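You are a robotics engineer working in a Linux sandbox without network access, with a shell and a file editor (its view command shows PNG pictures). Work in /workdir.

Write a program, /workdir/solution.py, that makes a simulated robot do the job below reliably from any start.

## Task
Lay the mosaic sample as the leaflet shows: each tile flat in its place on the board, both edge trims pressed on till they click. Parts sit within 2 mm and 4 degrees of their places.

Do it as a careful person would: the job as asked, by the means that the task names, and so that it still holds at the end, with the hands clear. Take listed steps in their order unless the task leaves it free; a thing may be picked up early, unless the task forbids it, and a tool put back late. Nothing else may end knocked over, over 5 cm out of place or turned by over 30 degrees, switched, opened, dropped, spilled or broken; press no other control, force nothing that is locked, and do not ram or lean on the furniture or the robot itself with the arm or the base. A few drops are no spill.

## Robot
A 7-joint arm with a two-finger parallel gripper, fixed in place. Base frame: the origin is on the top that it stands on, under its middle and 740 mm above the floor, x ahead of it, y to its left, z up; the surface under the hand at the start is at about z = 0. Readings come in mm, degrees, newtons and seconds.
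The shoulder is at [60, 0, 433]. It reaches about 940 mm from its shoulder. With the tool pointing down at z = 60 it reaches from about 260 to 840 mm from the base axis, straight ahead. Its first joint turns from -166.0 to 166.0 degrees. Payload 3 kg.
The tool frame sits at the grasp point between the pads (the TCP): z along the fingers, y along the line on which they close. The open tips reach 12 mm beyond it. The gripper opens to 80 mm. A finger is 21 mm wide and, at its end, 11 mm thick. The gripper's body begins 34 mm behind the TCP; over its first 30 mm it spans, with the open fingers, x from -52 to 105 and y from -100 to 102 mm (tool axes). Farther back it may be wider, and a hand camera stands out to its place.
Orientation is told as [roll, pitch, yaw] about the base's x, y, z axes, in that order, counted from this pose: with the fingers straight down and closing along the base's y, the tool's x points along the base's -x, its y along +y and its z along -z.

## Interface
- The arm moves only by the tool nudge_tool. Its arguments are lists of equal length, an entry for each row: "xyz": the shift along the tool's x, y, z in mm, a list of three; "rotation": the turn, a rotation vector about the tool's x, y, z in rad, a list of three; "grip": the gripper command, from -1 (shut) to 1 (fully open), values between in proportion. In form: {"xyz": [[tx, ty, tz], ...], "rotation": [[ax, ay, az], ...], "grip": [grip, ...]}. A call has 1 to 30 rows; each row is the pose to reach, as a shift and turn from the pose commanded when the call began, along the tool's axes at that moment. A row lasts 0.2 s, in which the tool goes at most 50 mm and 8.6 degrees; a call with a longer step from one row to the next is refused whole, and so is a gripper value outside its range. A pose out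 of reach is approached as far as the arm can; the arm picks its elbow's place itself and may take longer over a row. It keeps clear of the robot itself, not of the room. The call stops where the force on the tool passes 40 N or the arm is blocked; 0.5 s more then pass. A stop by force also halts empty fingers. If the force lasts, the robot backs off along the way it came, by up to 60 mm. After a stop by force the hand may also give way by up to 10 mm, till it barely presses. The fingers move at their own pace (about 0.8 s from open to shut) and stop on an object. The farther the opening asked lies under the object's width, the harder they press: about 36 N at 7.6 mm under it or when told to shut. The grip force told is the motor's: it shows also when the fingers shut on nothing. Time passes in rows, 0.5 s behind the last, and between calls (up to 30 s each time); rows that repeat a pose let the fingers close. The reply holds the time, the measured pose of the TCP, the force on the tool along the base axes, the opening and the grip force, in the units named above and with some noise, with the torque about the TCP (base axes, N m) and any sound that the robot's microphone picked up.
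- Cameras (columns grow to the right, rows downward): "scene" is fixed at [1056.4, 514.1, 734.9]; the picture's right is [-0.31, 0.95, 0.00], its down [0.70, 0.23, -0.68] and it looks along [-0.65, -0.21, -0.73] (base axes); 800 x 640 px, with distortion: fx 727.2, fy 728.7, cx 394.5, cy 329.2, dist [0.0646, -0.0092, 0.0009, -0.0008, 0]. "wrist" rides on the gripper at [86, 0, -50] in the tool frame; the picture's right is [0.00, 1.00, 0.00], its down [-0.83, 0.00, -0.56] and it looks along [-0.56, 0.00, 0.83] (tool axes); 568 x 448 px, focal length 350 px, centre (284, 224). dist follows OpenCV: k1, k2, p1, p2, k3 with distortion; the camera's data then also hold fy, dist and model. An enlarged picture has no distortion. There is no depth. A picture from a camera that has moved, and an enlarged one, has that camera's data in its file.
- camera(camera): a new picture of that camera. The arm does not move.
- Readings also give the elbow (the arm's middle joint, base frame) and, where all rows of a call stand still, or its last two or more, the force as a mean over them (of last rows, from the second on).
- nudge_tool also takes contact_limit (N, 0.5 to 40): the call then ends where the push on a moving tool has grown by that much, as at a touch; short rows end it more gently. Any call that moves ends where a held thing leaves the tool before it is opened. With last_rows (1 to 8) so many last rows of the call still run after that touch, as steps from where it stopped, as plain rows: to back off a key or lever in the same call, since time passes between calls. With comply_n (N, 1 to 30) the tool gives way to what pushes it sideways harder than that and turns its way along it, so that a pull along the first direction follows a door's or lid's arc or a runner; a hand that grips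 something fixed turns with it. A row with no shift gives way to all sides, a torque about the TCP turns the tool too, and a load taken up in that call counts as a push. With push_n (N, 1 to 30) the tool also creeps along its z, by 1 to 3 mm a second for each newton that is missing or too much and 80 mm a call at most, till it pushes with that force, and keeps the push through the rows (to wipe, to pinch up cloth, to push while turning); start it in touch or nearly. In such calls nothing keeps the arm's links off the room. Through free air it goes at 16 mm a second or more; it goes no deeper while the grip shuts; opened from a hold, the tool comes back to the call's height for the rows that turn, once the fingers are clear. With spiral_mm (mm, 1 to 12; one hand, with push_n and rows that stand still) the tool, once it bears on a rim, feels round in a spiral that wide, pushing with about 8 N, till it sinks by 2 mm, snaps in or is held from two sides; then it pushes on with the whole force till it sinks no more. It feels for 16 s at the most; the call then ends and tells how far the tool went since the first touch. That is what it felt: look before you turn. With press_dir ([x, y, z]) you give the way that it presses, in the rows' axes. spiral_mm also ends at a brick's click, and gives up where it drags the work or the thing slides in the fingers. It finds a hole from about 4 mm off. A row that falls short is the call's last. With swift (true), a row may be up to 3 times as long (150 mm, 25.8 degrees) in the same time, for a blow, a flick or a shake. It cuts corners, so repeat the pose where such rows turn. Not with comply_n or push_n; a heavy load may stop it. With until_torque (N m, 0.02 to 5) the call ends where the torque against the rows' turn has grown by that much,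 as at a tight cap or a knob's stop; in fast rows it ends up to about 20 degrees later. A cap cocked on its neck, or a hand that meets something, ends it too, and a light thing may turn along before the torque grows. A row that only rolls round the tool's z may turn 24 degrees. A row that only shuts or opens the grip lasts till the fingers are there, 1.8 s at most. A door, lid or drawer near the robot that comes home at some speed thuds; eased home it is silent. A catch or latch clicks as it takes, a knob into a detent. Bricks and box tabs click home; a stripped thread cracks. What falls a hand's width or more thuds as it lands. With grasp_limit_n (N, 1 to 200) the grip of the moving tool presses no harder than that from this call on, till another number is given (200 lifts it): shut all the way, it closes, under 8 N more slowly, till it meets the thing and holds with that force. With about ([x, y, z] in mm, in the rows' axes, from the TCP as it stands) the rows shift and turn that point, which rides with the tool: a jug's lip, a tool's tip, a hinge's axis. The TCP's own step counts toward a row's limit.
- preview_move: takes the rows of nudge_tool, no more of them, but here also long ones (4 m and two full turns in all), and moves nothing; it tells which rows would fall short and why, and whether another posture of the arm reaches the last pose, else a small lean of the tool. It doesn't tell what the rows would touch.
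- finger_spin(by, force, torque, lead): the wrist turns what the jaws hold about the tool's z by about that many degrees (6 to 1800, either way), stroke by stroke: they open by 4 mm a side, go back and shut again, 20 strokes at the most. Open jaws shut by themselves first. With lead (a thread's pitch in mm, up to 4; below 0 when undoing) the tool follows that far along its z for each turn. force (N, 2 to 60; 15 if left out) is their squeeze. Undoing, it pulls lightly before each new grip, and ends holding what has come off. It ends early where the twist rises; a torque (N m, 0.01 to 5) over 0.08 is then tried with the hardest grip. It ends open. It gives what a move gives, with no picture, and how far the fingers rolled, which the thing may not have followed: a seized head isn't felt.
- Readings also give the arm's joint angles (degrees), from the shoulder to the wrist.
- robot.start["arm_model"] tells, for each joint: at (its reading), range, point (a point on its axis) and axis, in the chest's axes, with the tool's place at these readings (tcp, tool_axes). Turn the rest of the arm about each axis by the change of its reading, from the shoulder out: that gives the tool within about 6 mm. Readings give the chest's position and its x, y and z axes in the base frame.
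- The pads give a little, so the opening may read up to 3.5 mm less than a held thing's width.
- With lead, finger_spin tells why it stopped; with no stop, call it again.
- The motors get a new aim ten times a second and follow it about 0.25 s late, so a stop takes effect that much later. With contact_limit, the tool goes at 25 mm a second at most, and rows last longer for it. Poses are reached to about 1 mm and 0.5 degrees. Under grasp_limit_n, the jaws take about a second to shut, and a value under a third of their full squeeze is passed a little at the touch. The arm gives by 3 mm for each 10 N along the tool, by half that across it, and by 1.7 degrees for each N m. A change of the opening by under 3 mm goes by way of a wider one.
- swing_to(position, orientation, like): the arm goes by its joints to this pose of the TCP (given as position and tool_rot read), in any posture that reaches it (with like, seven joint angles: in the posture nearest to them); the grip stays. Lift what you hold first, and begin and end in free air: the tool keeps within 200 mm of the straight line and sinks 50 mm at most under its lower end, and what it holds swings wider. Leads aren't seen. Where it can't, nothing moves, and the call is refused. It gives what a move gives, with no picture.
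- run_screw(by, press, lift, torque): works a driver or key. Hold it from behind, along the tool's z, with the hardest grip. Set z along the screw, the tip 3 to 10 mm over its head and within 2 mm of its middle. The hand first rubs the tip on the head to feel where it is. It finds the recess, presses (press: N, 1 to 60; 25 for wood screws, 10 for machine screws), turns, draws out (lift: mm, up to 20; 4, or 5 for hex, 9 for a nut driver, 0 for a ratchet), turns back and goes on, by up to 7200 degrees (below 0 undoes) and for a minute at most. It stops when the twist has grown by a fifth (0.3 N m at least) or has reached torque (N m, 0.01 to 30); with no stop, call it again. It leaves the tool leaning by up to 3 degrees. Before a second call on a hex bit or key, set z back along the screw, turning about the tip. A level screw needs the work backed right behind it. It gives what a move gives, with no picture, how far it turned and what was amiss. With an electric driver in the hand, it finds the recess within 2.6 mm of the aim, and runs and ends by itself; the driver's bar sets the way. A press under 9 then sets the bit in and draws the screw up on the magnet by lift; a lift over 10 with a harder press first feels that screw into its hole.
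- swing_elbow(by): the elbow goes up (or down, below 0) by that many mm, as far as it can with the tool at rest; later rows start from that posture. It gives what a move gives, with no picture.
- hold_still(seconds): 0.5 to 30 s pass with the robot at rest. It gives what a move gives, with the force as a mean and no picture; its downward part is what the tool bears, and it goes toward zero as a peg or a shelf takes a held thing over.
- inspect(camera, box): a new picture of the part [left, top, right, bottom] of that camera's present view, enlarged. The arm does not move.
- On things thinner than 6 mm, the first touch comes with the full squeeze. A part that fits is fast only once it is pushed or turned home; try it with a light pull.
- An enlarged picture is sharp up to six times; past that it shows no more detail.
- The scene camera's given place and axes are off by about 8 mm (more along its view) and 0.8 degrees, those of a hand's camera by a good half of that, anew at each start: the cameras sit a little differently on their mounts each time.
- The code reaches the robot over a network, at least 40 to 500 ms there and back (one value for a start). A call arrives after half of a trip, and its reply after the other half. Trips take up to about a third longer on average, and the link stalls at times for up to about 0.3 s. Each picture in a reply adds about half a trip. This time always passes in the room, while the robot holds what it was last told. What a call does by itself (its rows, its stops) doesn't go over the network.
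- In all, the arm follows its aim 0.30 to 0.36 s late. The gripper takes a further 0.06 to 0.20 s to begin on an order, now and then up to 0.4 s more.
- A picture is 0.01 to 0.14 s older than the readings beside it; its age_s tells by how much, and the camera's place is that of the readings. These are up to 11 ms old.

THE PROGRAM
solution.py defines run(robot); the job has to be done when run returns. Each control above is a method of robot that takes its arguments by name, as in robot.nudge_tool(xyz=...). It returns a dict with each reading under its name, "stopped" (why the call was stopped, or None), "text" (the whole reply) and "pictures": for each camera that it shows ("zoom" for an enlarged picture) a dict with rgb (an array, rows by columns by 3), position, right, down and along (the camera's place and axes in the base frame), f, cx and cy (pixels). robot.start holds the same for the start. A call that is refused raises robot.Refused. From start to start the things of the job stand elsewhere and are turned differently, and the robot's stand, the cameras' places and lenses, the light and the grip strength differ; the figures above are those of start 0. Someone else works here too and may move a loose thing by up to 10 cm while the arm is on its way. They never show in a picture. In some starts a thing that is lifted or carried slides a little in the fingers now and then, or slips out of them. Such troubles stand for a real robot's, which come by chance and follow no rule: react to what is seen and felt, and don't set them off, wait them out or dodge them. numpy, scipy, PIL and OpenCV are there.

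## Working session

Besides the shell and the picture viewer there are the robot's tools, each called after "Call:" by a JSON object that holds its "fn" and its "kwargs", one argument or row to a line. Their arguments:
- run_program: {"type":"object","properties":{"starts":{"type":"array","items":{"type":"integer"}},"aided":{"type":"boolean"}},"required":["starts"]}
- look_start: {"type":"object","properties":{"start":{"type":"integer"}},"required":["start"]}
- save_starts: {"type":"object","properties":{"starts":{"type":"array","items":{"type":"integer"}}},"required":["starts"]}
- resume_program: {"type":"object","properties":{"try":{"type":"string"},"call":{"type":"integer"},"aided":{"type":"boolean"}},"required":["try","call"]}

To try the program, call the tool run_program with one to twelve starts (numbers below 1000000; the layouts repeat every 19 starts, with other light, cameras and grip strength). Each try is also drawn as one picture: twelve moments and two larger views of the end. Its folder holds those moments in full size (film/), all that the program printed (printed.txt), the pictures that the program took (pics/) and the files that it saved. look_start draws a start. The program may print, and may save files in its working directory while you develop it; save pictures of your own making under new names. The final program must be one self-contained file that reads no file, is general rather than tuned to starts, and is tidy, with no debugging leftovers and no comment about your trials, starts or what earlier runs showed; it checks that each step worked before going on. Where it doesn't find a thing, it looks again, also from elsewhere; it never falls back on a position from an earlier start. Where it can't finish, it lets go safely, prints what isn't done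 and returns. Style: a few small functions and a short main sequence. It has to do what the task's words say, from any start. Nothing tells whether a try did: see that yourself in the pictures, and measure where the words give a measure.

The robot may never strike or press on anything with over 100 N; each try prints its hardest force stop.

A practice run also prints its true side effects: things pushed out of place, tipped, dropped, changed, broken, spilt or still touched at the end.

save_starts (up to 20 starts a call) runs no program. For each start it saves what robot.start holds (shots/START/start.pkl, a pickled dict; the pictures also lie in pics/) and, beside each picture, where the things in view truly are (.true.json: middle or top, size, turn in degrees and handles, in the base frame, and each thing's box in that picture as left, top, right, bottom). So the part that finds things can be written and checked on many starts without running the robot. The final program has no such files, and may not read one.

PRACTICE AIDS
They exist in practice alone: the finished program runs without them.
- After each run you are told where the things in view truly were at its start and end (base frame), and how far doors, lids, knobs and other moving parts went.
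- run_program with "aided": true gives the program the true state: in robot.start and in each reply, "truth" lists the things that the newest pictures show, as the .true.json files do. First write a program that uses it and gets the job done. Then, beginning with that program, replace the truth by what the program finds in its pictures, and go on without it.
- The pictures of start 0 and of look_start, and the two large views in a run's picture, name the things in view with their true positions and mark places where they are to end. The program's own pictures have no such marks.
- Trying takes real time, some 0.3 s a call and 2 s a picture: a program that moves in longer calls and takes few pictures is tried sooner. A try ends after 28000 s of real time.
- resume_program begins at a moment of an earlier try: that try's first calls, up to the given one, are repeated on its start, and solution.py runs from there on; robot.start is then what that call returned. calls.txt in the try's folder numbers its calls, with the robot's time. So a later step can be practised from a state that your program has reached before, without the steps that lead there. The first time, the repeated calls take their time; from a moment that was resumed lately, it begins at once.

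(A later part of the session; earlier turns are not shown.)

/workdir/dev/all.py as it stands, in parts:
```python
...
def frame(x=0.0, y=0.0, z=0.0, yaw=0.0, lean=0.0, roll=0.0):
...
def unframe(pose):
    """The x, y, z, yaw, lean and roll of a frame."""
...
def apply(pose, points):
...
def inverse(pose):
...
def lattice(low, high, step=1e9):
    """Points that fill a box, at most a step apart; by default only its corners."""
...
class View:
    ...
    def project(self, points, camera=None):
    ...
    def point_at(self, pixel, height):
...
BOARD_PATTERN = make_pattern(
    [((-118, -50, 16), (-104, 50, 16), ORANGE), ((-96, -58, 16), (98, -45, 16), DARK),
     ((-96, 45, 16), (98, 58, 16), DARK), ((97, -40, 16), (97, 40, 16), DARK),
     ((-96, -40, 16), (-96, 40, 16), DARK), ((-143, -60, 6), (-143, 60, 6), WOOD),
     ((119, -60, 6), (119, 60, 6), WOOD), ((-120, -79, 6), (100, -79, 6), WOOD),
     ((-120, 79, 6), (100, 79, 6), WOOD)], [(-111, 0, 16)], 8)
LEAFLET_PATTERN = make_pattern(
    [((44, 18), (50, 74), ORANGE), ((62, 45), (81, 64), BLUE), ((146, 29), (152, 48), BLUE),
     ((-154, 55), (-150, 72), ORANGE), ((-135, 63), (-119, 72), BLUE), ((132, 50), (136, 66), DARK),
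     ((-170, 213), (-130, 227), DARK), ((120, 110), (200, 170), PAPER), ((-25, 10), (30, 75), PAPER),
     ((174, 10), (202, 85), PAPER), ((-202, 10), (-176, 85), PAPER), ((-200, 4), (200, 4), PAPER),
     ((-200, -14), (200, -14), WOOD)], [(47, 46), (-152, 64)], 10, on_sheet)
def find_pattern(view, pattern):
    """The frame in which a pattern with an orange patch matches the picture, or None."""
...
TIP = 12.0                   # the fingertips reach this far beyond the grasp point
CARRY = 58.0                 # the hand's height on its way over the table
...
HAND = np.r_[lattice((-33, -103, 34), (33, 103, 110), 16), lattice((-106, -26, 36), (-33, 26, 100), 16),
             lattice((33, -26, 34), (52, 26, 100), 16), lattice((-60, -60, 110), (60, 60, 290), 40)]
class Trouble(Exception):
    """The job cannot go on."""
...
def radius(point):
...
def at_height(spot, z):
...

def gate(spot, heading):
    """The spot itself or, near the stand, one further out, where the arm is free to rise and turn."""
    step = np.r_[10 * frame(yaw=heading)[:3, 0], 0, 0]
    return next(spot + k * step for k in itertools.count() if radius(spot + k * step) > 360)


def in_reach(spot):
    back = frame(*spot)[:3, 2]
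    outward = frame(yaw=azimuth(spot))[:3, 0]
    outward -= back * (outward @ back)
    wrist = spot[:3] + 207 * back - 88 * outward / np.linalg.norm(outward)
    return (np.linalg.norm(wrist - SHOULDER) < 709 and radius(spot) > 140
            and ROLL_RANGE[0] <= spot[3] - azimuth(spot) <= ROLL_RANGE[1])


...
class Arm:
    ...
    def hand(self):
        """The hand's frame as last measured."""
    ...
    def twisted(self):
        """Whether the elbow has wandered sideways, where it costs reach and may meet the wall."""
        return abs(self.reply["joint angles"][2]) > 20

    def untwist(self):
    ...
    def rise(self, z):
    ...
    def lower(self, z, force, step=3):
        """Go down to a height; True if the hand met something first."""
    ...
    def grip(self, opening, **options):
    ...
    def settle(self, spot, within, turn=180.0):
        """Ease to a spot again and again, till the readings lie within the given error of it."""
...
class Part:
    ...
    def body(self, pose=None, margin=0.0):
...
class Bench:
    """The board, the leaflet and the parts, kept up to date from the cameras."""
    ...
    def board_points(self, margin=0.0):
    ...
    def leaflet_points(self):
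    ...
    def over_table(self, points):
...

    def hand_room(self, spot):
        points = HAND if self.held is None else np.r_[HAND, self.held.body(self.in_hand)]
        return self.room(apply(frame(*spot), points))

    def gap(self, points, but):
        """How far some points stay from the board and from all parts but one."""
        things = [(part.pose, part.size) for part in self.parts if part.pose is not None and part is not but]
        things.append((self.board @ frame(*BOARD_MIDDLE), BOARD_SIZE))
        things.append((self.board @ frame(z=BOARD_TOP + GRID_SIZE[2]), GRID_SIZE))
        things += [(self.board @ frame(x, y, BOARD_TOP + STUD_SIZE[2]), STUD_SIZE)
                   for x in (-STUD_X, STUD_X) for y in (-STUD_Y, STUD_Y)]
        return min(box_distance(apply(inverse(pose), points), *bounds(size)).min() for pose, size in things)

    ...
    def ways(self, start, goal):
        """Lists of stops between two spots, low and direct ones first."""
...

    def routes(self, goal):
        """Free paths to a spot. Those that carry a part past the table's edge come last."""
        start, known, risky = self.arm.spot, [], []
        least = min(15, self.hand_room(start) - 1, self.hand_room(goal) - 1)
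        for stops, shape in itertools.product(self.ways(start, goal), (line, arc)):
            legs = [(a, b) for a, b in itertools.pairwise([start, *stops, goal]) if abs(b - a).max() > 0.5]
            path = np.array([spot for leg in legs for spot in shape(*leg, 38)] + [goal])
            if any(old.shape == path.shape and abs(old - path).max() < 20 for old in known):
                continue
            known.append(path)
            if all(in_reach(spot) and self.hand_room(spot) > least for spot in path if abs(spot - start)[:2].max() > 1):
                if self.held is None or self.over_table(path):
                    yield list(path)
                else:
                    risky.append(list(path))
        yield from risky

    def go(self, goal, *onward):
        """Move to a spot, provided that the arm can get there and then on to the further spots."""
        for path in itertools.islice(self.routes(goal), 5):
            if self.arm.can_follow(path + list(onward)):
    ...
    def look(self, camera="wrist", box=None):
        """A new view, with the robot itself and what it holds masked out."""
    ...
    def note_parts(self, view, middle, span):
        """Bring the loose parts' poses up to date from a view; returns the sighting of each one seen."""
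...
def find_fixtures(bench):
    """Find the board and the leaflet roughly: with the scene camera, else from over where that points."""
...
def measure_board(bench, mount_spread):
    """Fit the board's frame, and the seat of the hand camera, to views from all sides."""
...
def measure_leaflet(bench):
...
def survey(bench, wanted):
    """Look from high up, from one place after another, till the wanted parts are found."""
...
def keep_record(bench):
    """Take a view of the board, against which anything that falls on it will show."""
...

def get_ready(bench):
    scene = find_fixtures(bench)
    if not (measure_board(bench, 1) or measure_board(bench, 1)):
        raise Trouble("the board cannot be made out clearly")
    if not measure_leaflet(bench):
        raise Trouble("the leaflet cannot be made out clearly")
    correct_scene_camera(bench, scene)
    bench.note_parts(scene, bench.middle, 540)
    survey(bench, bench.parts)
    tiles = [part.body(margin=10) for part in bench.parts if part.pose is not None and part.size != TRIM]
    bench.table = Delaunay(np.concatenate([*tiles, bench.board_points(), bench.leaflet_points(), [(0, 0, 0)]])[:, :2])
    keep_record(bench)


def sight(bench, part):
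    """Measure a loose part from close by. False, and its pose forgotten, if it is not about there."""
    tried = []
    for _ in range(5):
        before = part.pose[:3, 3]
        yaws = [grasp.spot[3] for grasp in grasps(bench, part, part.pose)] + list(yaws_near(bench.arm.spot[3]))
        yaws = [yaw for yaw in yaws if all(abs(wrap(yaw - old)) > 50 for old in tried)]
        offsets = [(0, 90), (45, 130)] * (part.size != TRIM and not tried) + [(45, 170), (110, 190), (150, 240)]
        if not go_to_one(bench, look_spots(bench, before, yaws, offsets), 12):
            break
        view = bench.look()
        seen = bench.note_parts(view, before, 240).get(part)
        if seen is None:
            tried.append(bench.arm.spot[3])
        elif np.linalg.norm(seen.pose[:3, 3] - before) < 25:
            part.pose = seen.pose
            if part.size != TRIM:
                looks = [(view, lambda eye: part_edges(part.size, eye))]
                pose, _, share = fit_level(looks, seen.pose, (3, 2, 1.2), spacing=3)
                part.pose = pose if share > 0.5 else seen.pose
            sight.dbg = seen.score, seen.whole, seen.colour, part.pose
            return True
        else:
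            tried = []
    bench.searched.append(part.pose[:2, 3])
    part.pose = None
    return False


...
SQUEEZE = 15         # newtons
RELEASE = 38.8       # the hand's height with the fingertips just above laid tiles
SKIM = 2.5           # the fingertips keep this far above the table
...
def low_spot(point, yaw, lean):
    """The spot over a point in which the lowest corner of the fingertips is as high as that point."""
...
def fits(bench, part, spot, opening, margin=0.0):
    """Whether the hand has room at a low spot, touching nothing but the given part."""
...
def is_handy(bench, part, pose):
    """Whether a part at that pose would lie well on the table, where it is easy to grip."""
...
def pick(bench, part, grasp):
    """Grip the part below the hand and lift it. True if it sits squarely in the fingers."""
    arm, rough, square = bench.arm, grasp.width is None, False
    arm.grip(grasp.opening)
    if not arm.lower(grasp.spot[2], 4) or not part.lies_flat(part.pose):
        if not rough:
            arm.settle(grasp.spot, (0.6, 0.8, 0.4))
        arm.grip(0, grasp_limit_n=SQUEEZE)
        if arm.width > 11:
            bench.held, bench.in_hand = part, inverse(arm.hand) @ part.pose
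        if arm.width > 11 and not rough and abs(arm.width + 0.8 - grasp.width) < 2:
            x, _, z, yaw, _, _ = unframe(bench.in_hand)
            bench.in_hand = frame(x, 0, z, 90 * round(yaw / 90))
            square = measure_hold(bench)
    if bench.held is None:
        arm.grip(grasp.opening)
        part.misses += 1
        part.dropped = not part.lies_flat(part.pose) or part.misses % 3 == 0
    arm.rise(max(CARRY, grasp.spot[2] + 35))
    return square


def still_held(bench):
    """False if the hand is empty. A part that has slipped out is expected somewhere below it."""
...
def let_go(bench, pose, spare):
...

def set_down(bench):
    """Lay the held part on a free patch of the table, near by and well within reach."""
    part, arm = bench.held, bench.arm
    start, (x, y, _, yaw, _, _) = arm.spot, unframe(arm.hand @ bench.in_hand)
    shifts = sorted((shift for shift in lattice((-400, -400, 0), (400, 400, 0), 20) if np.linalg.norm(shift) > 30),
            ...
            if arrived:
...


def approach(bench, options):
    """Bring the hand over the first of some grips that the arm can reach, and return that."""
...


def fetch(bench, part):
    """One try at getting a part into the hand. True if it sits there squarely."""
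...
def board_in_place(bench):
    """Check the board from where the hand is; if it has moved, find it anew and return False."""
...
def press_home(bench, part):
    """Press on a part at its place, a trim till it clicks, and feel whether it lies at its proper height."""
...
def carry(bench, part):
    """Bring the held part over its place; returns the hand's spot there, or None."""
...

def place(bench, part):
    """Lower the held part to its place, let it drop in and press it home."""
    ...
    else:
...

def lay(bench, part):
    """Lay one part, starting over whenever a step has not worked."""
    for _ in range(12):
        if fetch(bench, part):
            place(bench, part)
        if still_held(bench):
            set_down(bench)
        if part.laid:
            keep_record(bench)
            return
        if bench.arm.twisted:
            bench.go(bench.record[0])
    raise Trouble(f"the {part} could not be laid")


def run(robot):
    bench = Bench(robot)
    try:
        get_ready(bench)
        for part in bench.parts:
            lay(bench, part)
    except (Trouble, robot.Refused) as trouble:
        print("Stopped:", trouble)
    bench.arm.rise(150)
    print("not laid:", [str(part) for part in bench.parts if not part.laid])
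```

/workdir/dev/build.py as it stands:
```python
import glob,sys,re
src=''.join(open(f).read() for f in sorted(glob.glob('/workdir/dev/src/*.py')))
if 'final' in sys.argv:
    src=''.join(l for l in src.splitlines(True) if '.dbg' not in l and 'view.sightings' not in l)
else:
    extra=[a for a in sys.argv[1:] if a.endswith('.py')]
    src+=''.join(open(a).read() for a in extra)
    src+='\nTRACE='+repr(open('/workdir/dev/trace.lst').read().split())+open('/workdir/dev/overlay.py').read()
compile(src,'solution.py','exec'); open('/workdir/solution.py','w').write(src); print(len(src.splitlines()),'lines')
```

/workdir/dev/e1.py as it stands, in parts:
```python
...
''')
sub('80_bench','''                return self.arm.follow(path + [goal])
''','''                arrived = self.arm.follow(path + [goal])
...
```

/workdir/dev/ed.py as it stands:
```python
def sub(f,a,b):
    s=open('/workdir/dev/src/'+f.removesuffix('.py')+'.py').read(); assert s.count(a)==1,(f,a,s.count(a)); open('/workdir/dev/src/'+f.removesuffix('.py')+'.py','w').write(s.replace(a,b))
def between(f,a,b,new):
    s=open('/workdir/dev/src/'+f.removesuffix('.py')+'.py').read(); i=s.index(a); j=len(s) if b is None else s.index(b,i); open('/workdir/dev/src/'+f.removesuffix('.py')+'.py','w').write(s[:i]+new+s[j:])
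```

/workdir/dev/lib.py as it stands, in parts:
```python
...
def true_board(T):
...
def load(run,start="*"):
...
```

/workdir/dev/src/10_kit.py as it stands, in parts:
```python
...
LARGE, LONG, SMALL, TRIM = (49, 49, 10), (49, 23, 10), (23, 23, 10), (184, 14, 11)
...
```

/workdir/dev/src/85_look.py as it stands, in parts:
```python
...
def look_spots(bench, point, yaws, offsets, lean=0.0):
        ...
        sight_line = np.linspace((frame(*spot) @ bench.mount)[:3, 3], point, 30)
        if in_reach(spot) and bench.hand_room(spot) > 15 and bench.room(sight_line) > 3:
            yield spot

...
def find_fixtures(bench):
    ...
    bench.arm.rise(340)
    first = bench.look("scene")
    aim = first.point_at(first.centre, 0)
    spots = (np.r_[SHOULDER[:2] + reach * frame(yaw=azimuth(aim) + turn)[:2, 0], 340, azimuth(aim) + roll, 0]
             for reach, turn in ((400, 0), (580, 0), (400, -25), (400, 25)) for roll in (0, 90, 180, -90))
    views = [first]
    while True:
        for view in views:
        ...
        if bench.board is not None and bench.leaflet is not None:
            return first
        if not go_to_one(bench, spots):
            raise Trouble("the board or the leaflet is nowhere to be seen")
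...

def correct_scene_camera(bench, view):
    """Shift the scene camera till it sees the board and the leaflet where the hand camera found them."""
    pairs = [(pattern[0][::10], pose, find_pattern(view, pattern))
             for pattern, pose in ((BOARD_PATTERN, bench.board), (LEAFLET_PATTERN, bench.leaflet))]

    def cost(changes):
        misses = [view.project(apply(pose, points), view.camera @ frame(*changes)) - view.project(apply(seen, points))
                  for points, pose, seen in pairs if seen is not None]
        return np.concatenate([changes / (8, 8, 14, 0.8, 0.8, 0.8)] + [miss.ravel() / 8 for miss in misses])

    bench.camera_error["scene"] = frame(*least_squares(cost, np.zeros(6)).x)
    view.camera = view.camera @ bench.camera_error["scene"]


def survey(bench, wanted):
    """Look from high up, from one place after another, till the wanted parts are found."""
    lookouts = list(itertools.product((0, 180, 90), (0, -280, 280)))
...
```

```bash
cd /workdir/dev; python3 - <<'E'
from lib import *
for run,s in [(18,1),(18,2),(18,12),(18,13),(18,15),(15,2),(15,3),(15,7)]:
    L,C=load(run,s); Cd={c[0]:c for c in C}
    for l in L:
        if l['tag'].endswith('held') and l['part']>=10:
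            c=Cd[l['n']-1][2]; T=l['truth']; B=true_board(T) if any(t['name']=='sample board' for t in T) else None
            tr=[t for t in T if 'trim' in t['name'] and t['centre'][2]>24]
            rel=unframe(inverse(l['board'])@frame(*tr[0]['centre'],tr[0]['yaw']))[:4] if tr else None
            mh=[m for m in L if m['n']<l['n'] and m['tag'].endswith('measure_hold')][-1]
            f=[Cd[k][2]['contact_force'][2] for k in range(mh['n']+1,l['n']-3) if k in Cd]
            print(run,s,l['part'],'z',c['position'][2],'F',c['contact_force'],'M',c['moment'],'true rel',rel,'inhand x %.2f'%l['in_hand'][0,3],'Fz carry %.2f'%np.mean(f))
E
```

```text
18 1 10 z 38.4 F [-0.7, -0.4, -0.1] M [0.0, 0.07, 0.03] true rel [ -0.22 -47.09  26.    -0.2 ] inhand x 14.54 Fz carry -0.97
18 1 11 z 38.9 F [-0.9, 0.2, 0.5] M [0.0, -0.05, 0.01] true rel None inhand x 14.73 Fz carry -0.55
18 2 10 z 38.4 F [0.2, -1.0, -0.6] M [-0.03, 0.05, 0.05] true rel [ -0.53 -47.18  26.    -0.49] inhand x 14.30 Fz carry -0.86
18 2 11 z 39.3 F [0.6, 0.6, 2.7] M [-0.02, 0.03, -0.01] true rel [ 0.25 47.95 26.   -0.49] inhand x 15.02 Fz carry -0.62
18 12 10 z 38.5 F [0.0, -0.1, -0.9] M [0.03, -0.03, 0.02] true rel [ -0.45 -47.36  26.     0.18] inhand x 14.89 Fz carry -0.67
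18 12 11 z 38.8 F [-0.5, 0.6, 1.7] M [0.03, 0.1, -0.02] true rel [-0.33 48.16 26.    0.18] inhand x 14.78 Fz carry -0.70
18 13 10 z 38.9 F [-0.7, -0.1, 0.6] M [-0.03, 0.01, 0.03] true rel [  1.3  -48.05  27.     0.36] inhand x 14.16 Fz carry -0.24
18 13 11 z 38.7 F [0.0, 0.2, -0.7] M [-0.02, 0.01, -0.01] true rel [   0.02   47.95   26.   -179.64] inhand x 14.29 Fz carry -0.87
18 15 10 z 40.4 F [-0.1, 0.1, 0.2] M [0.01, 0.08, -0.01] true rel [ -2.12 -48.01  28.    -0.55] inhand x 16.15 Fz carry -1.02
18 15 10 z 38.5 F [1.1, -0.1, -1.7] M [-0.01, -0.01, -0.04] true rel [ -0.12 -48.13  26.    -0.55] inhand x 14.40 Fz carry -0.75
18 15 11 z 38.9 F [0.4, -0.6, 0.8] M [0.0, -0.04, 0.01] true rel None inhand x 13.56 Fz carry 0.06
15 2 10 z 38.4 F [0.4, 0.3, -1.1] M [0.03, 0.03, -0.01] true rel [ -0.7  -48.17  25.    -0.53] inhand x 14.75 Fz carry -1.05
15 2 11 z 39.0 F [1.3, -0.1, 0.5] M [0.01, -0.01, 0.01] true rel [-0.77 48.01 27.    0.47] inhand x 15.07 Fz carry -0.80
15 3 10 z 38.6 F [0.8, -0.5, 0.7] M [0.07, -0.08, 0.0] true rel [ -0.31 -47.93  26.    -0.2 ] inhand x 14.55 Fz carry -0.75
15 7 10 z 39.2 F [0.6, 2.4, 2.1] M [-0.03, 0.05, -0.06] true rel [  0.03 -48.26  27.    -0.74] inhand x 14.44 Fz carry -1.16
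```

```bash
cd /workdir/dev; rm -rf src_v3; cp -r src src_v3; python3 - <<'E'
from ed import *
between('70_arm','def gate(','def in_reach(','''def gate(spot, heading):
    """The spot itself or, near the stand, an upright one further out, where the arm is free to rise and turn."""
    while radius(spot) < 360:
        spot = np.r_[spot[:3] + 10 * frame(yaw=heading)[:3, 0], spot[3], 0]
    return spot


''')
sub('70_arm','''        """Whether the elbow has wandered sideways, where it costs reach and may meet the wall."""
        return abs(self.reply["joint angles"][2]) > 20
''','''        """Whether the elbow or the wrist has wandered sideways, which costs reach and may bring it to the wall."""
        joints = self.reply["joint angles"]
        return abs(joints[2]) > 20 or abs(joints[4]) > 45
''')
sub('80_bench','''    def hand_room(self, spot):
        points = HAND if self.held is None else np.r_[HAND, self.held.body(self.in_hand)]
        return self.room(apply(frame(*spot), points))
''','''    def hand_room(self, spot):
        """How far the hand stays from the fixtures, and what it holds from them and from the things below."""
        room = self.room(apply(frame(*spot), HAND))
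        if self.held is None:
            return room
        load = self.held.body(frame(*spot) @ self.in_hand)
        return min(room, self.room(load), self.gap(load, self.held) + 8)
''')
sub('85_look','''        if in_reach(spot) and bench.hand_room(spot) > 15 and bench.room(sight_line) > 3:
''','''        cramped = z > 210 and radius(spot) < 330
        if in_reach(spot) and not cramped and bench.hand_room(spot) > 15 and bench.room(sight_line) > 3:
''')
sub('85_look','''            return first
''','''            return
''')
sub('85_look','''    first = bench.look("scene")
    aim = first.point_at(first.centre, 0)
''','''    views = [bench.look("scene")]
    aim = views[0].point_at(views[0].centre, 0)
''')
sub('85_look','''    views = [first]
''','')
between('85_look','def correct_scene_camera','def survey','''def correct_scene_camera(bench, view):
    """Shift the scene camera till it sees the board and the leaflet where the hand camera found them."""
    pairs = [(pattern[0][::10], pose, find_pattern(view, pattern))
             for pattern, pose in ((BOARD_PATTERN, bench.board), (LEAFLET_PATTERN, bench.leaflet))]
    pairs = [(apply(pose, points), view.project(apply(seen, points))) for points, pose, seen in pairs
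             if seen is not None and np.linalg.norm((seen - pose)[:3, 3]) < 70]

    def cost(changes):
        misses = [view.project(points, view.camera @ frame(*changes)) - pixels for points, pixels in pairs]
        return np.concatenate([changes / (8, 8, 14, 0.8, 0.8, 0.8)] + [miss.ravel() / 8 for miss in misses])

    bench.camera_error["scene"] = frame(*least_squares(cost, np.zeros(6)).x)
    view.camera = view.camera @ bench.camera_error["scene"]


''')
E
grep -n "scene" src/85_look.py
```

```text
25:    """Find the board and the leaflet roughly: with the scene camera, else from over where that points."""
27:    views = [bench.look("scene")]
41:        views = [bench.look("scene"), bench.look()]
95:def correct_scene_camera(bench, view):
96:    """Shift the scene camera till it sees the board and the leaflet where the hand camera found them."""
106:    bench.camera_error["scene"] = frame(*least_squares(cost, np.zeros(6)).x)
107:    view.camera = view.camera @ bench.camera_error["scene"]
121:            bench.note_parts(bench.look("scene"), bench.middle, 540)
138:    scene = find_fixtures(bench)
143:    correct_scene_camera(bench, scene)
144:    bench.note_parts(scene, bench.middle, 540)
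```

```bash
cd /workdir/dev; python3 - <<'E'
from ed import *
between('80_bench','    def hand_room(','    def gap(','''    def hand_room(self, spot):
        points = HAND if self.held is None else np.r_[HAND, self.held.body(self.in_hand)]
        return self.room(apply(frame(*spot), points))

    def load_height(self, spot):
        """The height of the held part's lowest point."""
        return np.inf if self.held is None else self.held.body(frame(*spot) @ self.in_hand)[:, 2].min()

''')
between('80_bench','    def routes(','    def go(','''    def routes(self, goal):
        """Free paths to a spot. Those that carry a part past the table's edge come last."""
        start, known, risky = self.arm.spot, [], []
        room = min(15, self.hand_room(start) - 1, self.hand_room(goal) - 1)
        height = min(34, self.load_height(start) - 1, self.load_height(goal) - 1)
        for stops, shape in itertools.product(self.ways(start, goal), (line, arc)):
            legs = [(a, b) for a, b in itertools.pairwise([start, *stops, goal]) if abs(b - a).max() > 0.5]
            path = np.array([spot for leg in legs for spot in shape(*leg, 38)] + [goal])
            if any(old.shape == path.shape and abs(old - path).max() < 20 for old in known):
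                continue
            known.append(path)
            if all(in_reach(spot) and self.hand_room(spot) > room and self.load_height(spot) > height
                   for spot in path if abs(spot - start)[:2].max() > 1):
                if self.held is None or self.over_table(path):
                    yield list(path)
                else:
                    risky.append(list(path))
        yield from risky

''')
between('85_look','def correct_scene_camera','def survey','''def correct_scene_camera(bench):
    """Shift the scene camera till it sees the board and the leaflet where the hand camera found them."""
    view = bench.look("scene")
    pairs = [(pattern[0][::10], pose, find_pattern(view, pattern))
             for pattern, pose in ((BOARD_PATTERN, bench.board), (LEAFLET_PATTERN, bench.leaflet))]

    def cost(changes):
        misses = [view.project(apply(pose, points), view.camera @ frame(*changes)) - view.project(apply(seen, points))
                  for points, pose, seen in pairs if seen is not None]
        return np.concatenate([changes / (8, 8, 14, 0.8, 0.8, 0.8)] + [miss.ravel() / 8 for miss in misses])

    bench.camera_error["scene"] = frame(*least_squares(cost, np.zeros(6)).x)
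    correct_scene_camera.dbg = unframe(bench.camera_error["scene"]), [seen is not None for _, _, seen in pairs]


''')
between('85_look','def get_ready','def sight','''def get_ready(bench):
    find_fixtures(bench)
    aloft = bench.arm.spot
    if not (measure_board(bench, 1) or measure_board(bench, 1)):
        raise Trouble("the board cannot be made out clearly")
    if not measure_leaflet(bench):
        raise Trouble("the leaflet cannot be made out clearly")
    bench.go(aloft)
    correct_scene_camera(bench)
    bench.note_parts(bench.look("scene"), bench.middle, 540)
    survey(bench, bench.parts)
    tiles = [part.body(margin=10) for part in bench.parts if part.pose is not None and part.size != TRIM]
    bench.table = Delaunay(np.concatenate([*tiles, bench.board_points(), bench.leaflet_points(), [(0, 0, 0)]])[:, :2])
    keep_record(bench)


''')
between('90_job','def set_down','def approach','''def free_patches(bench, start):
    """Spots and poses for laying the held part on the table, near a spot and well within reach."""
    part, (x, y, _, yaw, _, _) = bench.held, unframe(frame(*start) @ bench.in_hand)
    shifts = sorted((shift for shift in lattice((-400, -400, 0), (400, 400, 0), 20) if np.linalg.norm(shift) > 30),
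                    key=lambda shift: np.linalg.norm(shift) + 2 * max(abs(radius(start[:3] + shift) - 510) - 190, 0))
    taken = []
    for clearance, shift in itertools.product((25, 12), shifts):
        pose = frame(*shift) @ frame(x, y, part.size[2], yaw)
        spot = low_spot(at_height(start[:3] + shift, SKIM), *start[3:])
        if (all(np.linalg.norm(shift - old) > 50 for old in taken) and bench.gap(part.body(pose), part) > clearance
                and is_handy(bench, part, pose) and fits(bench, part, spot, bench.arm.width + 20)):
            taken.append(shift)
            yield spot, pose


def set_down(bench):
    """Lay the held part on a free patch of the table: directly, else by way of the lookout over the board."""
    arm, start = bench.arm, bench.arm.spot
    for tries in (3, 12):
        for spot, pose in itertools.islice(free_patches(bench, start), tries):
            arrived = bench.go(at_height(spot, min(start[2], spot[2] + 45)), spot)
            if arrived:
                arm.lower(spot[2], 4)
            if still_held(bench) and arrived:
                let_go(bench, pose, 14)
            if bench.held is None:
                arm.rise(CARRY)
                return
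        bench.go(bench.record[0])
        if not still_held(bench):
            return
    raise Trouble(f"there is no room to put the {bench.held} down")


''')
between('90_job','def place(','def lay(','''def thread_on(arm, spot):
    """Lower a trim till its holes take the studs, shifting it lengthways while it only stands on them."""
    for shift in (0, -1.3, 1.3, -2.6, 2.6, 0):
        arm.settle(at_height(spot, RELEASE + 4) + np.r_[shift * frame(*spot)[:3, 0], 0, 0], (0.4, 0.35, 0.5))
        arm.lower(RELEASE - 0.3, 4, 1)
        thread_on.dbg = shift, arm.hand[2, 3]
        if arm.hand[2, 3] < RELEASE + 1 or arm.width < 8:
            return


def place(bench, part):
    """Lower the held part to its place, let it drop in and press it home."""
    arm, spot = bench.arm, carry(bench, part)
    if spot is None:
        return
    arm.settle(spot, (1.5, 1.5, 1.5), 0.25 if part.size == TRIM else 0.5)
    if arm.lower(RELEASE + (4 if part.size == TRIM else 1), 4) and arm.spot[2] > RELEASE + 5:
        arm.rise(CARRY)
        return
    if part.size == TRIM:
        thread_on(arm, spot)
    else:
        arm.settle(at_height(spot, max(RELEASE, arm.spot[2] - 1)), (0.35, 0.35, 0.4))
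    let_go(bench, bench.board @ part.place, 7)
    arm.rise(CARRY - 6)
    press_home(bench, part)


''')
between('90_job','def lay(',None,'''def lay(bench, part):
    """Lay one part, starting over whenever a step has not worked."""
    for _ in range(14):
        if fetch(bench, part):
            place(bench, part)
        if still_held(bench):
            set_down(bench)
        if part.laid:
            keep_record(bench)
            return
        if bench.arm.twisted:
            bench.go(bench.record[0])
    raise Trouble(f"the {part} could not be laid")


def check_work(bench):
    """Feel over the finished mosaic once more; a part that does not lie home no longer counts as laid."""
    board_in_place(bench)
    for part in bench.parts:
        press_home(bench, part)


def stand_clear(bench):
    """Put down whatever is still in the hand, and take the hand up."""
    if still_held(bench):
        bench.arm.lower(SKIM + TIP, 4)
        let_go(bench, None, 14)
    bench.arm.rise(CARRY + 20)
    if bench.record is not None:
        bench.go(bench.record[0])


def run(robot):
    bench = Bench(robot)
    try:
        get_ready(bench)
        for _ in range(3):
            for part in bench.parts:
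                if not part.laid:
                    lay(bench, part)
            check_work(bench)
            if all(part.laid for part in bench.parts):
                break
    except (Trouble, robot.Refused) as trouble:
        print("Stopped:", trouble)
    stand_clear(bench)
    left = [str(part) for part in bench.parts if not part.laid]
    print("Not laid: " + ", ".join(left) if left else "All tiles and both trims are laid.")
''')
sub('90_job',"arm.grip(0, grasp_limit_n=SQUEEZE)","arm.grip(0, grasp_limit_n=SQUEEZE * (2 if rough and part.size == TRIM else 1))")
E
echo "find_fixtures measure_board measure_leaflet correct_scene_camera -survey sight shove pick measure_hold board_in_place -feel_height -place -carry press_home set_down find_dropped fit_freely change_on_board -keep_record thread_on -check_work" > trace.lst
python3 build.py; python3 t11.py 8 3 | head
```

```text
1534 lines
8 wall from shoulder 309
   0 white long tile [176. 157.] r195 pinch n6 off [-8.  7.] twist 37 lean -20 rel 132 open 63 -> [200. 280.] r539 15.1s
   7 black long tile [234. 217.] r278 pinch n8 off [0. 0.] twist 0 lean -12 rel 156 open 63 -> [60.  0.] r319 1.1s
3 wall from shoulder 407
   3 black small tile [691. 468.] r786 pinch n8 off [0. 0.] twist 0 lean 12 rel 168 open 37 -> [-60. -60.] r702 0.7s
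   9 teal small tile [675. 519.] r805 pinch n8 off [-0.  0.] twist 0 lean 20 rel 158 open 37 -> [-80. -60.] r705 0.8s
   11 gold edge trim [346. 447.] r531 pinch n8 off [84.  0.] twist 0 lean 0 rel -14 open 28 -> [  0. -40.] r497 1.4s
```

Call:
{"fn": "run_program", "kwargs": {
  "starts": [19,22,23,24,25,26,27,35],
  "aided": true
}}

```text
start 19: the program ran to its end; ended at 54 s after 37 calls; force stops 0; side effects: none; picture: runs/023_start19/film.png
truly, at the start (base frame, mm): sample board middle [448.0, 270.0, 11.0], turned -134.0 degrees; large mosaic tile middle [603.0, 480.0, 5.0], turned 135.0 degrees; long mosaic tile middle [624.0, 313.0, 5.0], turned 148.0 degrees; small mosaic tile middle [551.0, 418.0, 5.0], turned -131.0 degrees; long mosaic tile middle [235.0, 47.0, 5.0], turned 155.0 degrees; long mosaic tile middle [654.0, 433.0, 5.0], turned 74.0 degrees; large mosaic tile middle [303.0, 117.0, 5.0], turned -121.0 degrees; long mosaic tile middle [353.0, 30.0, 5.0], turned 173.0 degrees; small mosaic tile middle [434.0, 463.0, 5.0], turned 3.0 degrees; small mosaic tile middle [570.0, 632.0, 5.0], turned 76.0 degrees; long mosaic tile middle [513.0, 480.0, 5.0], turned 37.0 degrees; edge trim middle [407.0, 533.0, 6.0], turned 45.0 degrees; edge trim middle [338.0, 323.0, 6.0], turned 40.0 degrees; leaflet middle [258.0, 592.0, 133.0], turned 41.0 degrees
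truly, at the end (base frame, mm): sample board middle [448.0, 270.0, 11.0], turned -134.0 degrees; large mosaic tile middle [603.0, 480.0, 5.0], turned 135.0 degrees; long mosaic tile middle [624.0, 313.0, 5.0], turned 148.0 degrees; small mosaic tile middle [551.0, 418.0, 5.0], turned -131.0 degrees; long mosaic tile middle [235.0, 47.0, 5.0], turned 155.0 degrees; long mosaic tile middle [654.0, 433.0, 5.0], turned 74.0 degrees; large mosaic tile middle [303.0, 117.0, 5.0], turned -121.0 degrees; long mosaic tile middle [353.0, 30.0, 5.0], turned 173.0 degrees; small mosaic tile middle [434.0, 463.0, 5.0], turned 3.0 degrees; small mosaic tile middle [570.0, 632.0, 5.0], turned 76.0 degrees; long mosaic tile middle [513.0, 480.0, 5.0], turned 37.0 degrees; edge trim middle [407.0, 533.0, 6.0], turned 45.0 degrees; edge trim middle [338.0, 323.0, 6.0], turned 40.0 degrees; leaflet middle [258.0, 592.0, 133.0], turned 41.0 degrees
ench.note_parts(bench.look("scene"), bench.middle, 540)
    ~~~~~~~~~~~~~~~~^^^^^^^^^^^^^^^^^^^^^^^^^^^^^^^^^^^^^^^^
  File "solution.py", line 1491, in note
    r = _note(self, view, *a)
  File "solution.py", line 834, in note_parts
    costs.append([self.misfit(part, seen) for seen in sightings] + [4.5 if hidden else 6.5] * len(parts))
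                  ~~~~~~~~~~~^^^^^^^^^^^^
  File "solution.py", line 844, in misfit
    colour = 1 if part.size == TRIM else np.linalg.norm((seen.colour - COLOURS[part.colour]) / (0.22, 0.07, 0.35))
                                                         ~~~~~~~~~~~~^~~~~~~~~~~~~~~~~~~~~~
TypeError: unsupported operand type(s) for -: 'NoneType' and 'tuple'

calls 37 pics 12 real 69 cpu 16

start 22: the program ran to its end; ended at 54 s after 37 calls; force stops 0; side effects: none; picture: runs/023_start22/film.png
truly, at the start (base frame, mm): sample board middle [476.0, 285.0, 11.0], turned 45.0 degrees; large mosaic tile middle [474.0, 528.0, 5.0], turned -2.0 degrees; long mosaic tile middle [389.0, 102.0, 5.0], turned -72.0 degrees; small mosaic tile middle [691.0, 468.0, 5.0], turned 25.0 degrees; long mosaic tile middle [246.0, 86.0, 5.0], turned -175.0 degrees; long mosaic tile middle [555.0, 463.0, 5.0], turned 109.0 degrees; large mosaic tile middle [331.0, 184.0, 5.0], turned 45.0 degrees; long mosaic tile middle [305.0, 14.0, 5.0], turned -172.0 degrees; small mosaic tile middle [196.0, 336.0, 5.0], turned 58.0 degrees; small mosaic tile middle [675.0, 519.0, 5.0], turned 108.0 degrees; long mosaic tile middle [596.0, 246.0, 5.0], turned 180.0 degrees; edge trim middle [381.0, 345.0, 6.0], turned 31.0 degrees; edge trim middle [346.0, 447.0, 6.0], turned 41.0 degrees
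truly, at the end (base frame, mm): sample board middle [476.0, 285.0, 11.0], turned 45.0 degrees; large mosaic tile middle [474.0, 528.0, 5.0], turned -2.0 degrees; long mosaic tile middle [389.0, 102.0, 5.0], turned -72.0 degrees; small mosaic tile middle [691.0, 468.0, 5.0], turned 25.0 degrees; long mosaic tile middle [246.0, 86.0, 5.0], turned -175.0 degrees; long mosaic tile middle [555.0, 463.0, 5.0], turned 109.0 degrees; large mosaic tile middle [331.0, 184.0, 5.0], turned 45.0 degrees; long mosaic tile middle [305.0, 14.0, 5.0], turned -172.0 degrees; small mosaic tile middle [196.0, 336.0, 5.0], turned 58.0 degrees; small mosaic tile middle [675.0, 519.0, 5.0], turned 108.0 degrees; long mosaic tile middle [596.0, 246.0, 5.0], turned 180.0 degrees; edge trim middle [381.0, 345.0, 6.0], turned 31.0 degrees; edge trim middle [346.0, 447.0, 6.0], turned 41.0 degrees
ench.note_parts(bench.look("scene"), bench.middle, 540)
    ~~~~~~~~~~~~~~~~^^^^^^^^^^^^^^^^^^^^^^^^^^^^^^^^^^^^^^^^
  File "solution.py", line 1491, in note
    r = _note(self, view, *a)
  File "solution.py", line 834, in note_parts
    costs.append([self.misfit(part, seen) for seen in sightings] + [4.5 if hidden else 6.5] * len(parts))
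                  ~~~~~~~~~~~^^^^^^^^^^^^
  File "solution.py", line 844, in misfit
    colour = 1 if part.size == TRIM else np.linalg.norm((seen.colour - COLOURS[part.colour]) / (0.22, 0.07, 0.35))
                                                         ~~~~~~~~~~~~^~~~~~~~~~~~~~~~~~~~~~
TypeError: unsupported operand type(s) for -: 'NoneType' and 'tuple'

calls 37 pics 12 real 64 cpu 15

start 23: the program ran to its end; ended at 65 s after 40 calls; force stops 0; side effects: none; picture: runs/023_start23/film.png
truly, at the start (base frame, mm): sample board middle [518.0, -291.0, 11.0], turned -101.0 degrees; large mosaic tile middle [786.0, -361.0, 5.0], turned -7.0 degrees; long mosaic tile middle [104.0, -240.0, 5.0], turned 106.0 degrees; small mosaic tile middle [639.0, -165.0, 5.0], turned 90.0 degrees; long mosaic tile middle [301.0, -377.0, 5.0], turned 19.0 degrees; long mosaic tile middle [702.0, -239.0, 5.0], turned 29.0 degrees; large mosaic tile middle [350.0, -250.0, 5.0], turned -117.0 degrees; long mosaic tile middle [228.0, -215.0, 5.0], turned 4.0 degrees; small mosaic tile middle [175.0, -170.0, 5.0], turned 125.0 degrees; small mosaic tile middle [702.0, -178.0, 5.0], turned -33.0 degrees; long mosaic tile middle [778.0, -194.0, 5.0], turned 152.0 degrees; edge trim middle [630.0, -97.0, 6.0], turned -158.0 degrees; edge trim middle [430.0, -102.0, 6.0], turned -28.0 degrees; leaflet middle [462.0, 83.0, 133.0], turned -2.0 degrees
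truly, at the end (base frame, mm): sample board middle [518.0, -291.0, 11.0], turned -101.0 degrees; large mosaic tile middle [786.0, -361.0, 5.0], turned -7.0 degrees; long mosaic tile middle [104.0, -240.0, 5.0], turned 106.0 degrees; small mosaic tile middle [639.0, -165.0, 5.0], turned 90.0 degrees; long mosaic tile middle [301.0, -377.0, 5.0], turned 19.0 degrees; long mosaic tile middle [702.0, -239.0, 5.0], turned 29.0 degrees; large mosaic tile middle [350.0, -250.0, 5.0], turned -117.0 degrees; long mosaic tile middle [228.0, -215.0, 5.0], turned 4.0 degrees; small mosaic tile middle [175.0, -170.0, 5.0], turned 125.0 degrees; small mosaic tile middle [702.0, -178.0, 5.0], turned -33.0 degrees; long mosaic tile middle [778.0, -194.0, 5.0], turned 152.0 degrees; edge trim middle [630.0, -97.0, 6.0], turned -158.0 degrees; edge trim middle [430.0, -102.0, 6.0], turned -28.0 degrees; leaflet middle [462.0, 83.0, 133.0], turned -2.0 degrees
ench.note_parts(bench.look("scene"), bench.middle, 540)
    ~~~~~~~~~~~~~~~~^^^^^^^^^^^^^^^^^^^^^^^^^^^^^^^^^^^^^^^^
  File "solution.py", line 1491, in note
    r = _note(self, view, *a)
  File "solution.py", line 834, in note_parts
    costs.append([self.misfit(part, seen) for seen in sightings] + [4.5 if hidden else 6.5] * len(parts))
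                  ~~~~~~~~~~~^^^^^^^^^^^^
  File "solution.py", line 844, in misfit
    colour = 1 if part.size == TRIM else np.linalg.norm((seen.colour - COLOURS[part.colour]) / (0.22, 0.07, 0.35))
                                                         ~~~~~~~~~~~~^~~~~~~~~~~~~~~~~~~~~~
TypeError: unsupported operand type(s) for -: 'NoneType' and 'tuple'

calls 40 pics 12 real 72 cpu 16

start 24: the program ran to its end; ended at 65 s after 42 calls; force stops 0; side effects: none; picture: runs/023_start24/film.png
truly, at the start (base frame, mm): sample board middle [338.0, -235.0, 11.0], turned 0.0 degrees; large mosaic tile middle [393.0, -336.0, 5.0], turned 95.0 degrees; long mosaic tile middle [146.0, -271.0, 5.0], turned -96.0 degrees; small mosaic tile middle [728.0, -165.0, 5.0], turned 46.0 degrees; long mosaic tile middle [124.0, -163.0, 5.0], turned 75.0 degrees; long mosaic tile middle [621.0, -141.0, 5.0], turned 152.0 degrees; large mosaic tile middle [449.0, -24.0, 5.0], turned 87.0 degrees; long mosaic tile middle [-23.0, -197.0, 5.0], turned 179.0 degrees; small mosaic tile middle [53.0, -231.0, 5.0], turned -152.0 degrees; small mosaic tile middle [676.0, -255.0, 5.0], turned -15.0 degrees; long mosaic tile middle [648.0, -331.0, 5.0], turned -30.0 degrees; edge trim middle [290.0, -119.0, 6.0], turned 171.0 degrees; edge trim middle [536.0, -184.0, 6.0], turned -85.0 degrees
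truly, at the end (base frame, mm): sample board middle [338.0, -235.0, 11.0], turned 0.0 degrees; large mosaic tile middle [393.0, -336.0, 5.0], turned 95.0 degrees; long mosaic tile middle [146.0, -271.0, 5.0], turned -96.0 degrees; small mosaic tile middle [728.0, -165.0, 5.0], turned 46.0 degrees; long mosaic tile middle [124.0, -163.0, 5.0], turned 75.0 degrees; long mosaic tile middle [621.0, -141.0, 5.0], turned 152.0 degrees; large mosaic tile middle [449.0, -24.0, 5.0], turned 87.0 degrees; long mosaic tile middle [-23.0, -197.0, 5.0], turned 179.0 degrees; small mosaic tile middle [53.0, -231.0, 5.0], turned -152.0 degrees; small mosaic tile middle [676.0, -255.0, 5.0], turned -15.0 degrees; long mosaic tile middle [648.0, -331.0, 5.0], turned -30.0 degrees; edge trim middle [290.0, -119.0, 6.0], turned 171.0 degrees; edge trim middle [536.0, -184.0, 6.0], turned -85.0 degrees
ench.note_parts(bench.look("scene"), bench.middle, 540)
    ~~~~~~~~~~~~~~~~^^^^^^^^^^^^^^^^^^^^^^^^^^^^^^^^^^^^^^^^
  File "solution.py", line 1491, in note
    r = _note(self, view, *a)
  File "solution.py", line 834, in note_parts
    costs.append([self.misfit(part, seen) for seen in sightings] + [4.5 if hidden else 6.5] * len(parts))
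                  ~~~~~~~~~~~^^^^^^^^^^^^
  File "solution.py", line 844, in misfit
    colour = 1 if part.size == TRIM else np.linalg.norm((seen.colour - COLOURS[part.colour]) / (0.22, 0.07, 0.35))
                                                         ~~~~~~~~~~~~^~~~~~~~~~~~~~~~~~~~~~
TypeError: unsupported operand type(s) for -: 'NoneType' and 'tuple'

calls 42 pics 12 real 73 cpu 17

start 25: the program ran to its end; ended at 60 s after 39 calls; force stops 0; side effects: none; picture: runs/023_start25/film.png
truly, at the start (base frame, mm): sample board middle [512.0, 231.0, 11.0], turned 180.0 degrees; large mosaic tile middle [369.0, 346.0, 5.0], turned -106.0 degrees; long mosaic tile middle [529.0, 81.0, 5.0], turned -61.0 degrees; small mosaic tile middle [242.0, 222.0, 5.0], turned 23.0 degrees; long mosaic tile middle [662.0, 123.0, 5.0], turned 0.0 degrees; long mosaic tile middle [229.0, 26.0, 5.0], turned 125.0 degrees; large mosaic tile middle [770.0, 213.0, 5.0], turned 116.0 degrees; long mosaic tile middle [596.0, 11.0, 5.0], turned 5.0 degrees; small mosaic tile middle [601.0, 128.0, 5.0], turned -30.0 degrees; small mosaic tile middle [301.0, 244.0, 5.0], turned -72.0 degrees; long mosaic tile middle [234.0, 152.0, 5.0], turned 96.0 degrees; edge trim middle [171.0, 173.0, 6.0], turned 89.0 degrees; edge trim middle [383.0, 70.0, 6.0], turned -46.0 degrees; leaflet middle [475.0, -141.0, 133.0], turned -175.0 degrees
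truly, at the end (base frame, mm): sample board middle [512.0, 231.0, 11.0], turned 180.0 degrees; large mosaic tile middle [369.0, 346.0, 5.0], turned -106.0 degrees; long mosaic tile middle [529.0, 81.0, 5.0], turned -61.0 degrees; small mosaic tile middle [242.0, 222.0, 5.0], turned 23.0 degrees; long mosaic tile middle [662.0, 123.0, 5.0], turned 0.0 degrees; long mosaic tile middle [229.0, 26.0, 5.0], turned 125.0 degrees; large mosaic tile middle [770.0, 213.0, 5.0], turned 116.0 degrees; long mosaic tile middle [596.0, 11.0, 5.0], turned 5.0 degrees; small mosaic tile middle [601.0, 128.0, 5.0], turned -30.0 degrees; small mosaic tile middle [301.0, 244.0, 5.0], turned -72.0 degrees; long mosaic tile middle [234.0, 152.0, 5.0], turned 96.0 degrees; edge trim middle [171.0, 173.0, 6.0], turned 89.0 degrees; edge trim middle [383.0, 70.0, 6.0], turned -46.0 degrees; leaflet middle [475.0, -141.0, 133.0], turned -175.0 degrees
ench.note_parts(bench.look("scene"), bench.middle, 540)
    ~~~~~~~~~~~~~~~~^^^^^^^^^^^^^^^^^^^^^^^^^^^^^^^^^^^^^^^^
  File "solution.py", line 1491, in note
    r = _note(self, view, *a)
  File "solution.py", line 834, in note_parts
    costs.append([self.misfit(part, seen) for seen in sightings] + [4.5 if hidden else 6.5] * len(parts))
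                  ~~~~~~~~~~~^^^^^^^^^^^^
  File "solution.py", line 844, in misfit
    colour = 1 if part.size == TRIM else np.linalg.norm((seen.colour - COLOURS[part.colour]) / (0.22, 0.07, 0.35))
                                                         ~~~~~~~~~~~~^~~~~~~~~~~~~~~~~~~~~~
TypeError: unsupported operand type(s) for -: 'NoneType' and 'tuple'

calls 39 pics 12 real 69 cpu 15

start 26: the program ran to its end; ended at 58 s after 37 calls; force stops 0; side effects: none; picture: runs/023_start26/film.png
truly, at the start (base frame, mm): sample board middle [461.0, 286.0, 11.0], turned 40.0 degrees; large mosaic tile middle [576.0, 413.0, 5.0], turned 96.0 degrees; long mosaic tile middle [185.0, 176.0, 5.0], turned -160.0 degrees; small mosaic tile middle [424.0, 496.0, 5.0], turned -58.0 degrees; long mosaic tile middle [273.0, 74.0, 5.0], turned 77.0 degrees; long mosaic tile middle [471.0, 535.0, 5.0], turned -10.0 degrees; large mosaic tile middle [324.0, 148.0, 5.0], turned 118.0 degrees; long mosaic tile middle [334.0, 407.0, 5.0], turned -141.0 degrees; small mosaic tile middle [252.0, 314.0, 5.0], turned 56.0 degrees; small mosaic tile middle [679.0, 436.0, 5.0], turned -148.0 degrees; long mosaic tile middle [638.0, 529.0, 5.0], turned -126.0 degrees; edge trim middle [385.0, 360.0, 6.0], turned 46.0 degrees; edge trim middle [593.0, 264.0, 6.0], turned 51.0 degrees; leaflet middle [300.0, 619.0, 133.0], turned 46.0 degrees
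truly, at the end (base frame, mm): sample board middle [461.0, 286.0, 11.0], turned 40.0 degrees; large mosaic tile middle [576.0, 413.0, 5.0], turned 96.0 degrees; long mosaic tile middle [185.0, 176.0, 5.0], turned -160.0 degrees; small mosaic tile middle [424.0, 496.0, 5.0], turned -58.0 degrees; long mosaic tile middle [273.0, 74.0, 5.0], turned 77.0 degrees; long mosaic tile middle [471.0, 535.0, 5.0], turned -10.0 degrees; large mosaic tile middle [324.0, 148.0, 5.0], turned 118.0 degrees; long mosaic tile middle [334.0, 407.0, 5.0], turned -141.0 degrees; small mosaic tile middle [252.0, 314.0, 5.0], turned 56.0 degrees; small mosaic tile middle [679.0, 436.0, 5.0], turned -148.0 degrees; long mosaic tile middle [638.0, 529.0, 5.0], turned -126.0 degrees; edge trim middle [385.0, 360.0, 6.0], turned 46.0 degrees; edge trim middle [593.0, 264.0, 6.0], turned 51.0 degrees; leaflet middle [300.0, 619.0, 133.0], turned 46.0 degrees
ench.note_parts(bench.look("scene"), bench.middle, 540)
    ~~~~~~~~~~~~~~~~^^^^^^^^^^^^^^^^^^^^^^^^^^^^^^^^^^^^^^^^
  File "solution.py", line 1491, in note
    r = _note(self, view, *a)
  File "solution.py", line 834, in note_parts
    costs.append([self.misfit(part, seen) for seen in sightings] + [4.5 if hidden else 6.5] * len(parts))
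                  ~~~~~~~~~~~^^^^^^^^^^^^
  File "solution.py", line 844, in misfit
    colour = 1 if part.size == TRIM else np.linalg.norm((seen.colour - COLOURS[part.colour]) / (0.22, 0.07, 0.35))
                                                         ~~~~~~~~~~~~^~~~~~~~~~~~~~~~~~~~~~
TypeError: unsupported operand type(s) for -: 'NoneType' and 'tuple'

calls 37 pics 12 real 68 cpu 15

start 27: the program ran to its end; ended at 64 s after 42 calls; force stops 0; side effects: none; picture: runs/023_start27/film.png
truly, at the start (base frame, mm): sample board middle [441.0, 179.0, 11.0], turned 45.0 degrees; large mosaic tile middle [593.0, 319.0, 5.0], turned 132.0 degrees; long mosaic tile middle [176.0, 157.0, 5.0], turned -124.0 degrees; small mosaic tile middle [700.0, 330.0, 5.0], turned 77.0 degrees; long mosaic tile middle [359.0, -4.0, 5.0], turned 131.0 degrees; long mosaic tile middle [488.0, 389.0, 5.0], turned 111.0 degrees; large mosaic tile middle [280.0, 43.0, 5.0], turned 177.0 degrees; long mosaic tile middle [234.0, 217.0, 5.0], turned 117.0 degrees; small mosaic tile middle [285.0, -64.0, 5.0], turned 2.0 degrees; small mosaic tile middle [657.0, 455.0, 5.0], turned 87.0 degrees; long mosaic tile middle [550.0, 566.0, 5.0], turned 39.0 degrees; edge trim middle [393.0, 302.0, 6.0], turned 51.0 degrees; edge trim middle [324.0, 319.0, 6.0], turned 35.0 degrees; leaflet middle [205.0, 482.0, 133.0], turned 52.0 degrees
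truly, at the end (base frame, mm): sample board middle [441.0, 179.0, 11.0], turned 45.0 degrees; large mosaic tile middle [593.0, 319.0, 5.0], turned 132.0 degrees; long mosaic tile middle [176.0, 157.0, 5.0], turned -124.0 degrees; small mosaic tile middle [700.0, 330.0, 5.0], turned 77.0 degrees; long mosaic tile middle [359.0, -4.0, 5.0], turned 131.0 degrees; long mosaic tile middle [488.0, 389.0, 5.0], turned 111.0 degrees; large mosaic tile middle [280.0, 43.0, 5.0], turned 177.0 degrees; long mosaic tile middle [234.0, 217.0, 5.0], turned 117.0 degrees; small mosaic tile middle [285.0, -64.0, 5.0], turned 2.0 degrees; small mosaic tile middle [657.0, 455.0, 5.0], turned 87.0 degrees; long mosaic tile middle [550.0, 566.0, 5.0], turned 39.0 degrees; edge trim middle [393.0, 302.0, 6.0], turned 51.0 degrees; edge trim middle [324.0, 319.0, 6.0], turned 35.0 degrees; leaflet middle [205.0, 482.0, 133.0], turned 52.0 degrees
ench.note_parts(bench.look("scene"), bench.middle, 540)
    ~~~~~~~~~~~~~~~~^^^^^^^^^^^^^^^^^^^^^^^^^^^^^^^^^^^^^^^^
  File "solution.py", line 1491, in note
    r = _note(self, view, *a)
  File "solution.py", line 834, in note_parts
    costs.append([self.misfit(part, seen) for seen in sightings] + [4.5 if hidden else 6.5] * len(parts))
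                  ~~~~~~~~~~~^^^^^^^^^^^^
  File "solution.py", line 844, in misfit
    colour = 1 if part.size == TRIM else np.linalg.norm((seen.colour - COLOURS[part.colour]) / (0.22, 0.07, 0.35))
                                                         ~~~~~~~~~~~~^~~~~~~~~~~~~~~~~~~~~~
TypeError: unsupported operand type(s) for -: 'NoneType' and 'tuple'

calls 42 pics 12 real 68 cpu 15

start 35: the program ran to its end; ended at 69 s after 43 calls; force stops 0; side effects: none; picture: runs/023_start35/film.png
truly, at the start (base frame, mm): sample board middle [379.0, -21.0, 11.0], turned 179.0 degrees; large mosaic tile middle [485.0, 253.0, 5.0], turned 73.0 degrees; long mosaic tile middle [222.0, -13.0, 5.0], turned -126.0 degrees; small mosaic tile middle [628.0, 232.0, 5.0], turned 124.0 degrees; long mosaic tile middle [179.0, 125.0, 5.0], turned -175.0 degrees; long mosaic tile middle [639.0, 10.0, 5.0], turned 14.0 degrees; large mosaic tile middle [381.0, 212.0, 5.0], turned -33.0 degrees; long mosaic tile middle [247.0, 225.0, 5.0], turned 32.0 degrees; small mosaic tile middle [249.0, 159.0, 5.0], turned 95.0 degrees; small mosaic tile middle [464.0, 172.0, 5.0], turned -131.0 degrees; long mosaic tile middle [574.0, 155.0, 5.0], turned 171.0 degrees; edge trim middle [421.0, 103.0, 6.0], turned 3.0 degrees; edge trim middle [741.0, 50.0, 6.0], turned 119.0 degrees
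truly, at the end (base frame, mm): sample board middle [379.0, -21.0, 11.0], turned 179.0 degrees; large mosaic tile middle [485.0, 253.0, 5.0], turned 73.0 degrees; long mosaic tile middle [222.0, -13.0, 5.0], turned -126.0 degrees; small mosaic tile middle [628.0, 232.0, 5.0], turned 124.0 degrees; long mosaic tile middle [179.0, 125.0, 5.0], turned -175.0 degrees; long mosaic tile middle [639.0, 10.0, 5.0], turned 14.0 degrees; large mosaic tile middle [381.0, 212.0, 5.0], turned -33.0 degrees; long mosaic tile middle [247.0, 225.0, 5.0], turned 32.0 degrees; small mosaic tile middle [249.0, 159.0, 5.0], turned 95.0 degrees; small mosaic tile middle [464.0, 172.0, 5.0], turned -131.0 degrees; long mosaic tile middle [574.0, 155.0, 5.0], turned 171.0 degrees; edge trim middle [421.0, 103.0, 6.0], turned 3.0 degrees; edge trim middle [741.0, 50.0, 6.0], turned 119.0 degrees
ench.note_parts(bench.look("scene"), bench.middle, 540)
    ~~~~~~~~~~~~~~~~^^^^^^^^^^^^^^^^^^^^^^^^^^^^^^^^^^^^^^^^
  File "solution.py", line 1491, in note
    r = _note(self, view, *a)
  File "solution.py", line 834, in note_parts
    costs.append([self.misfit(part, seen) for seen in sightings] + [4.5 if hidden else 6.5] * len(parts))
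                  ~~~~~~~~~~~^^^^^^^^^^^^
  File "solution.py", line 844, in misfit
    colour = 1 if part.size == TRIM else np.linalg.norm((seen.colour - COLOURS[part.colour]) / (0.22, 0.07, 0.35))
                                                         ~~~~~~~~~~~~^~~~~~~~~~~~~~~~~~~~~~
TypeError: unsupported operand type(s) for -: 'NoneType' and 'tuple'

calls 43 pics 12 real 71 cpu 15
```

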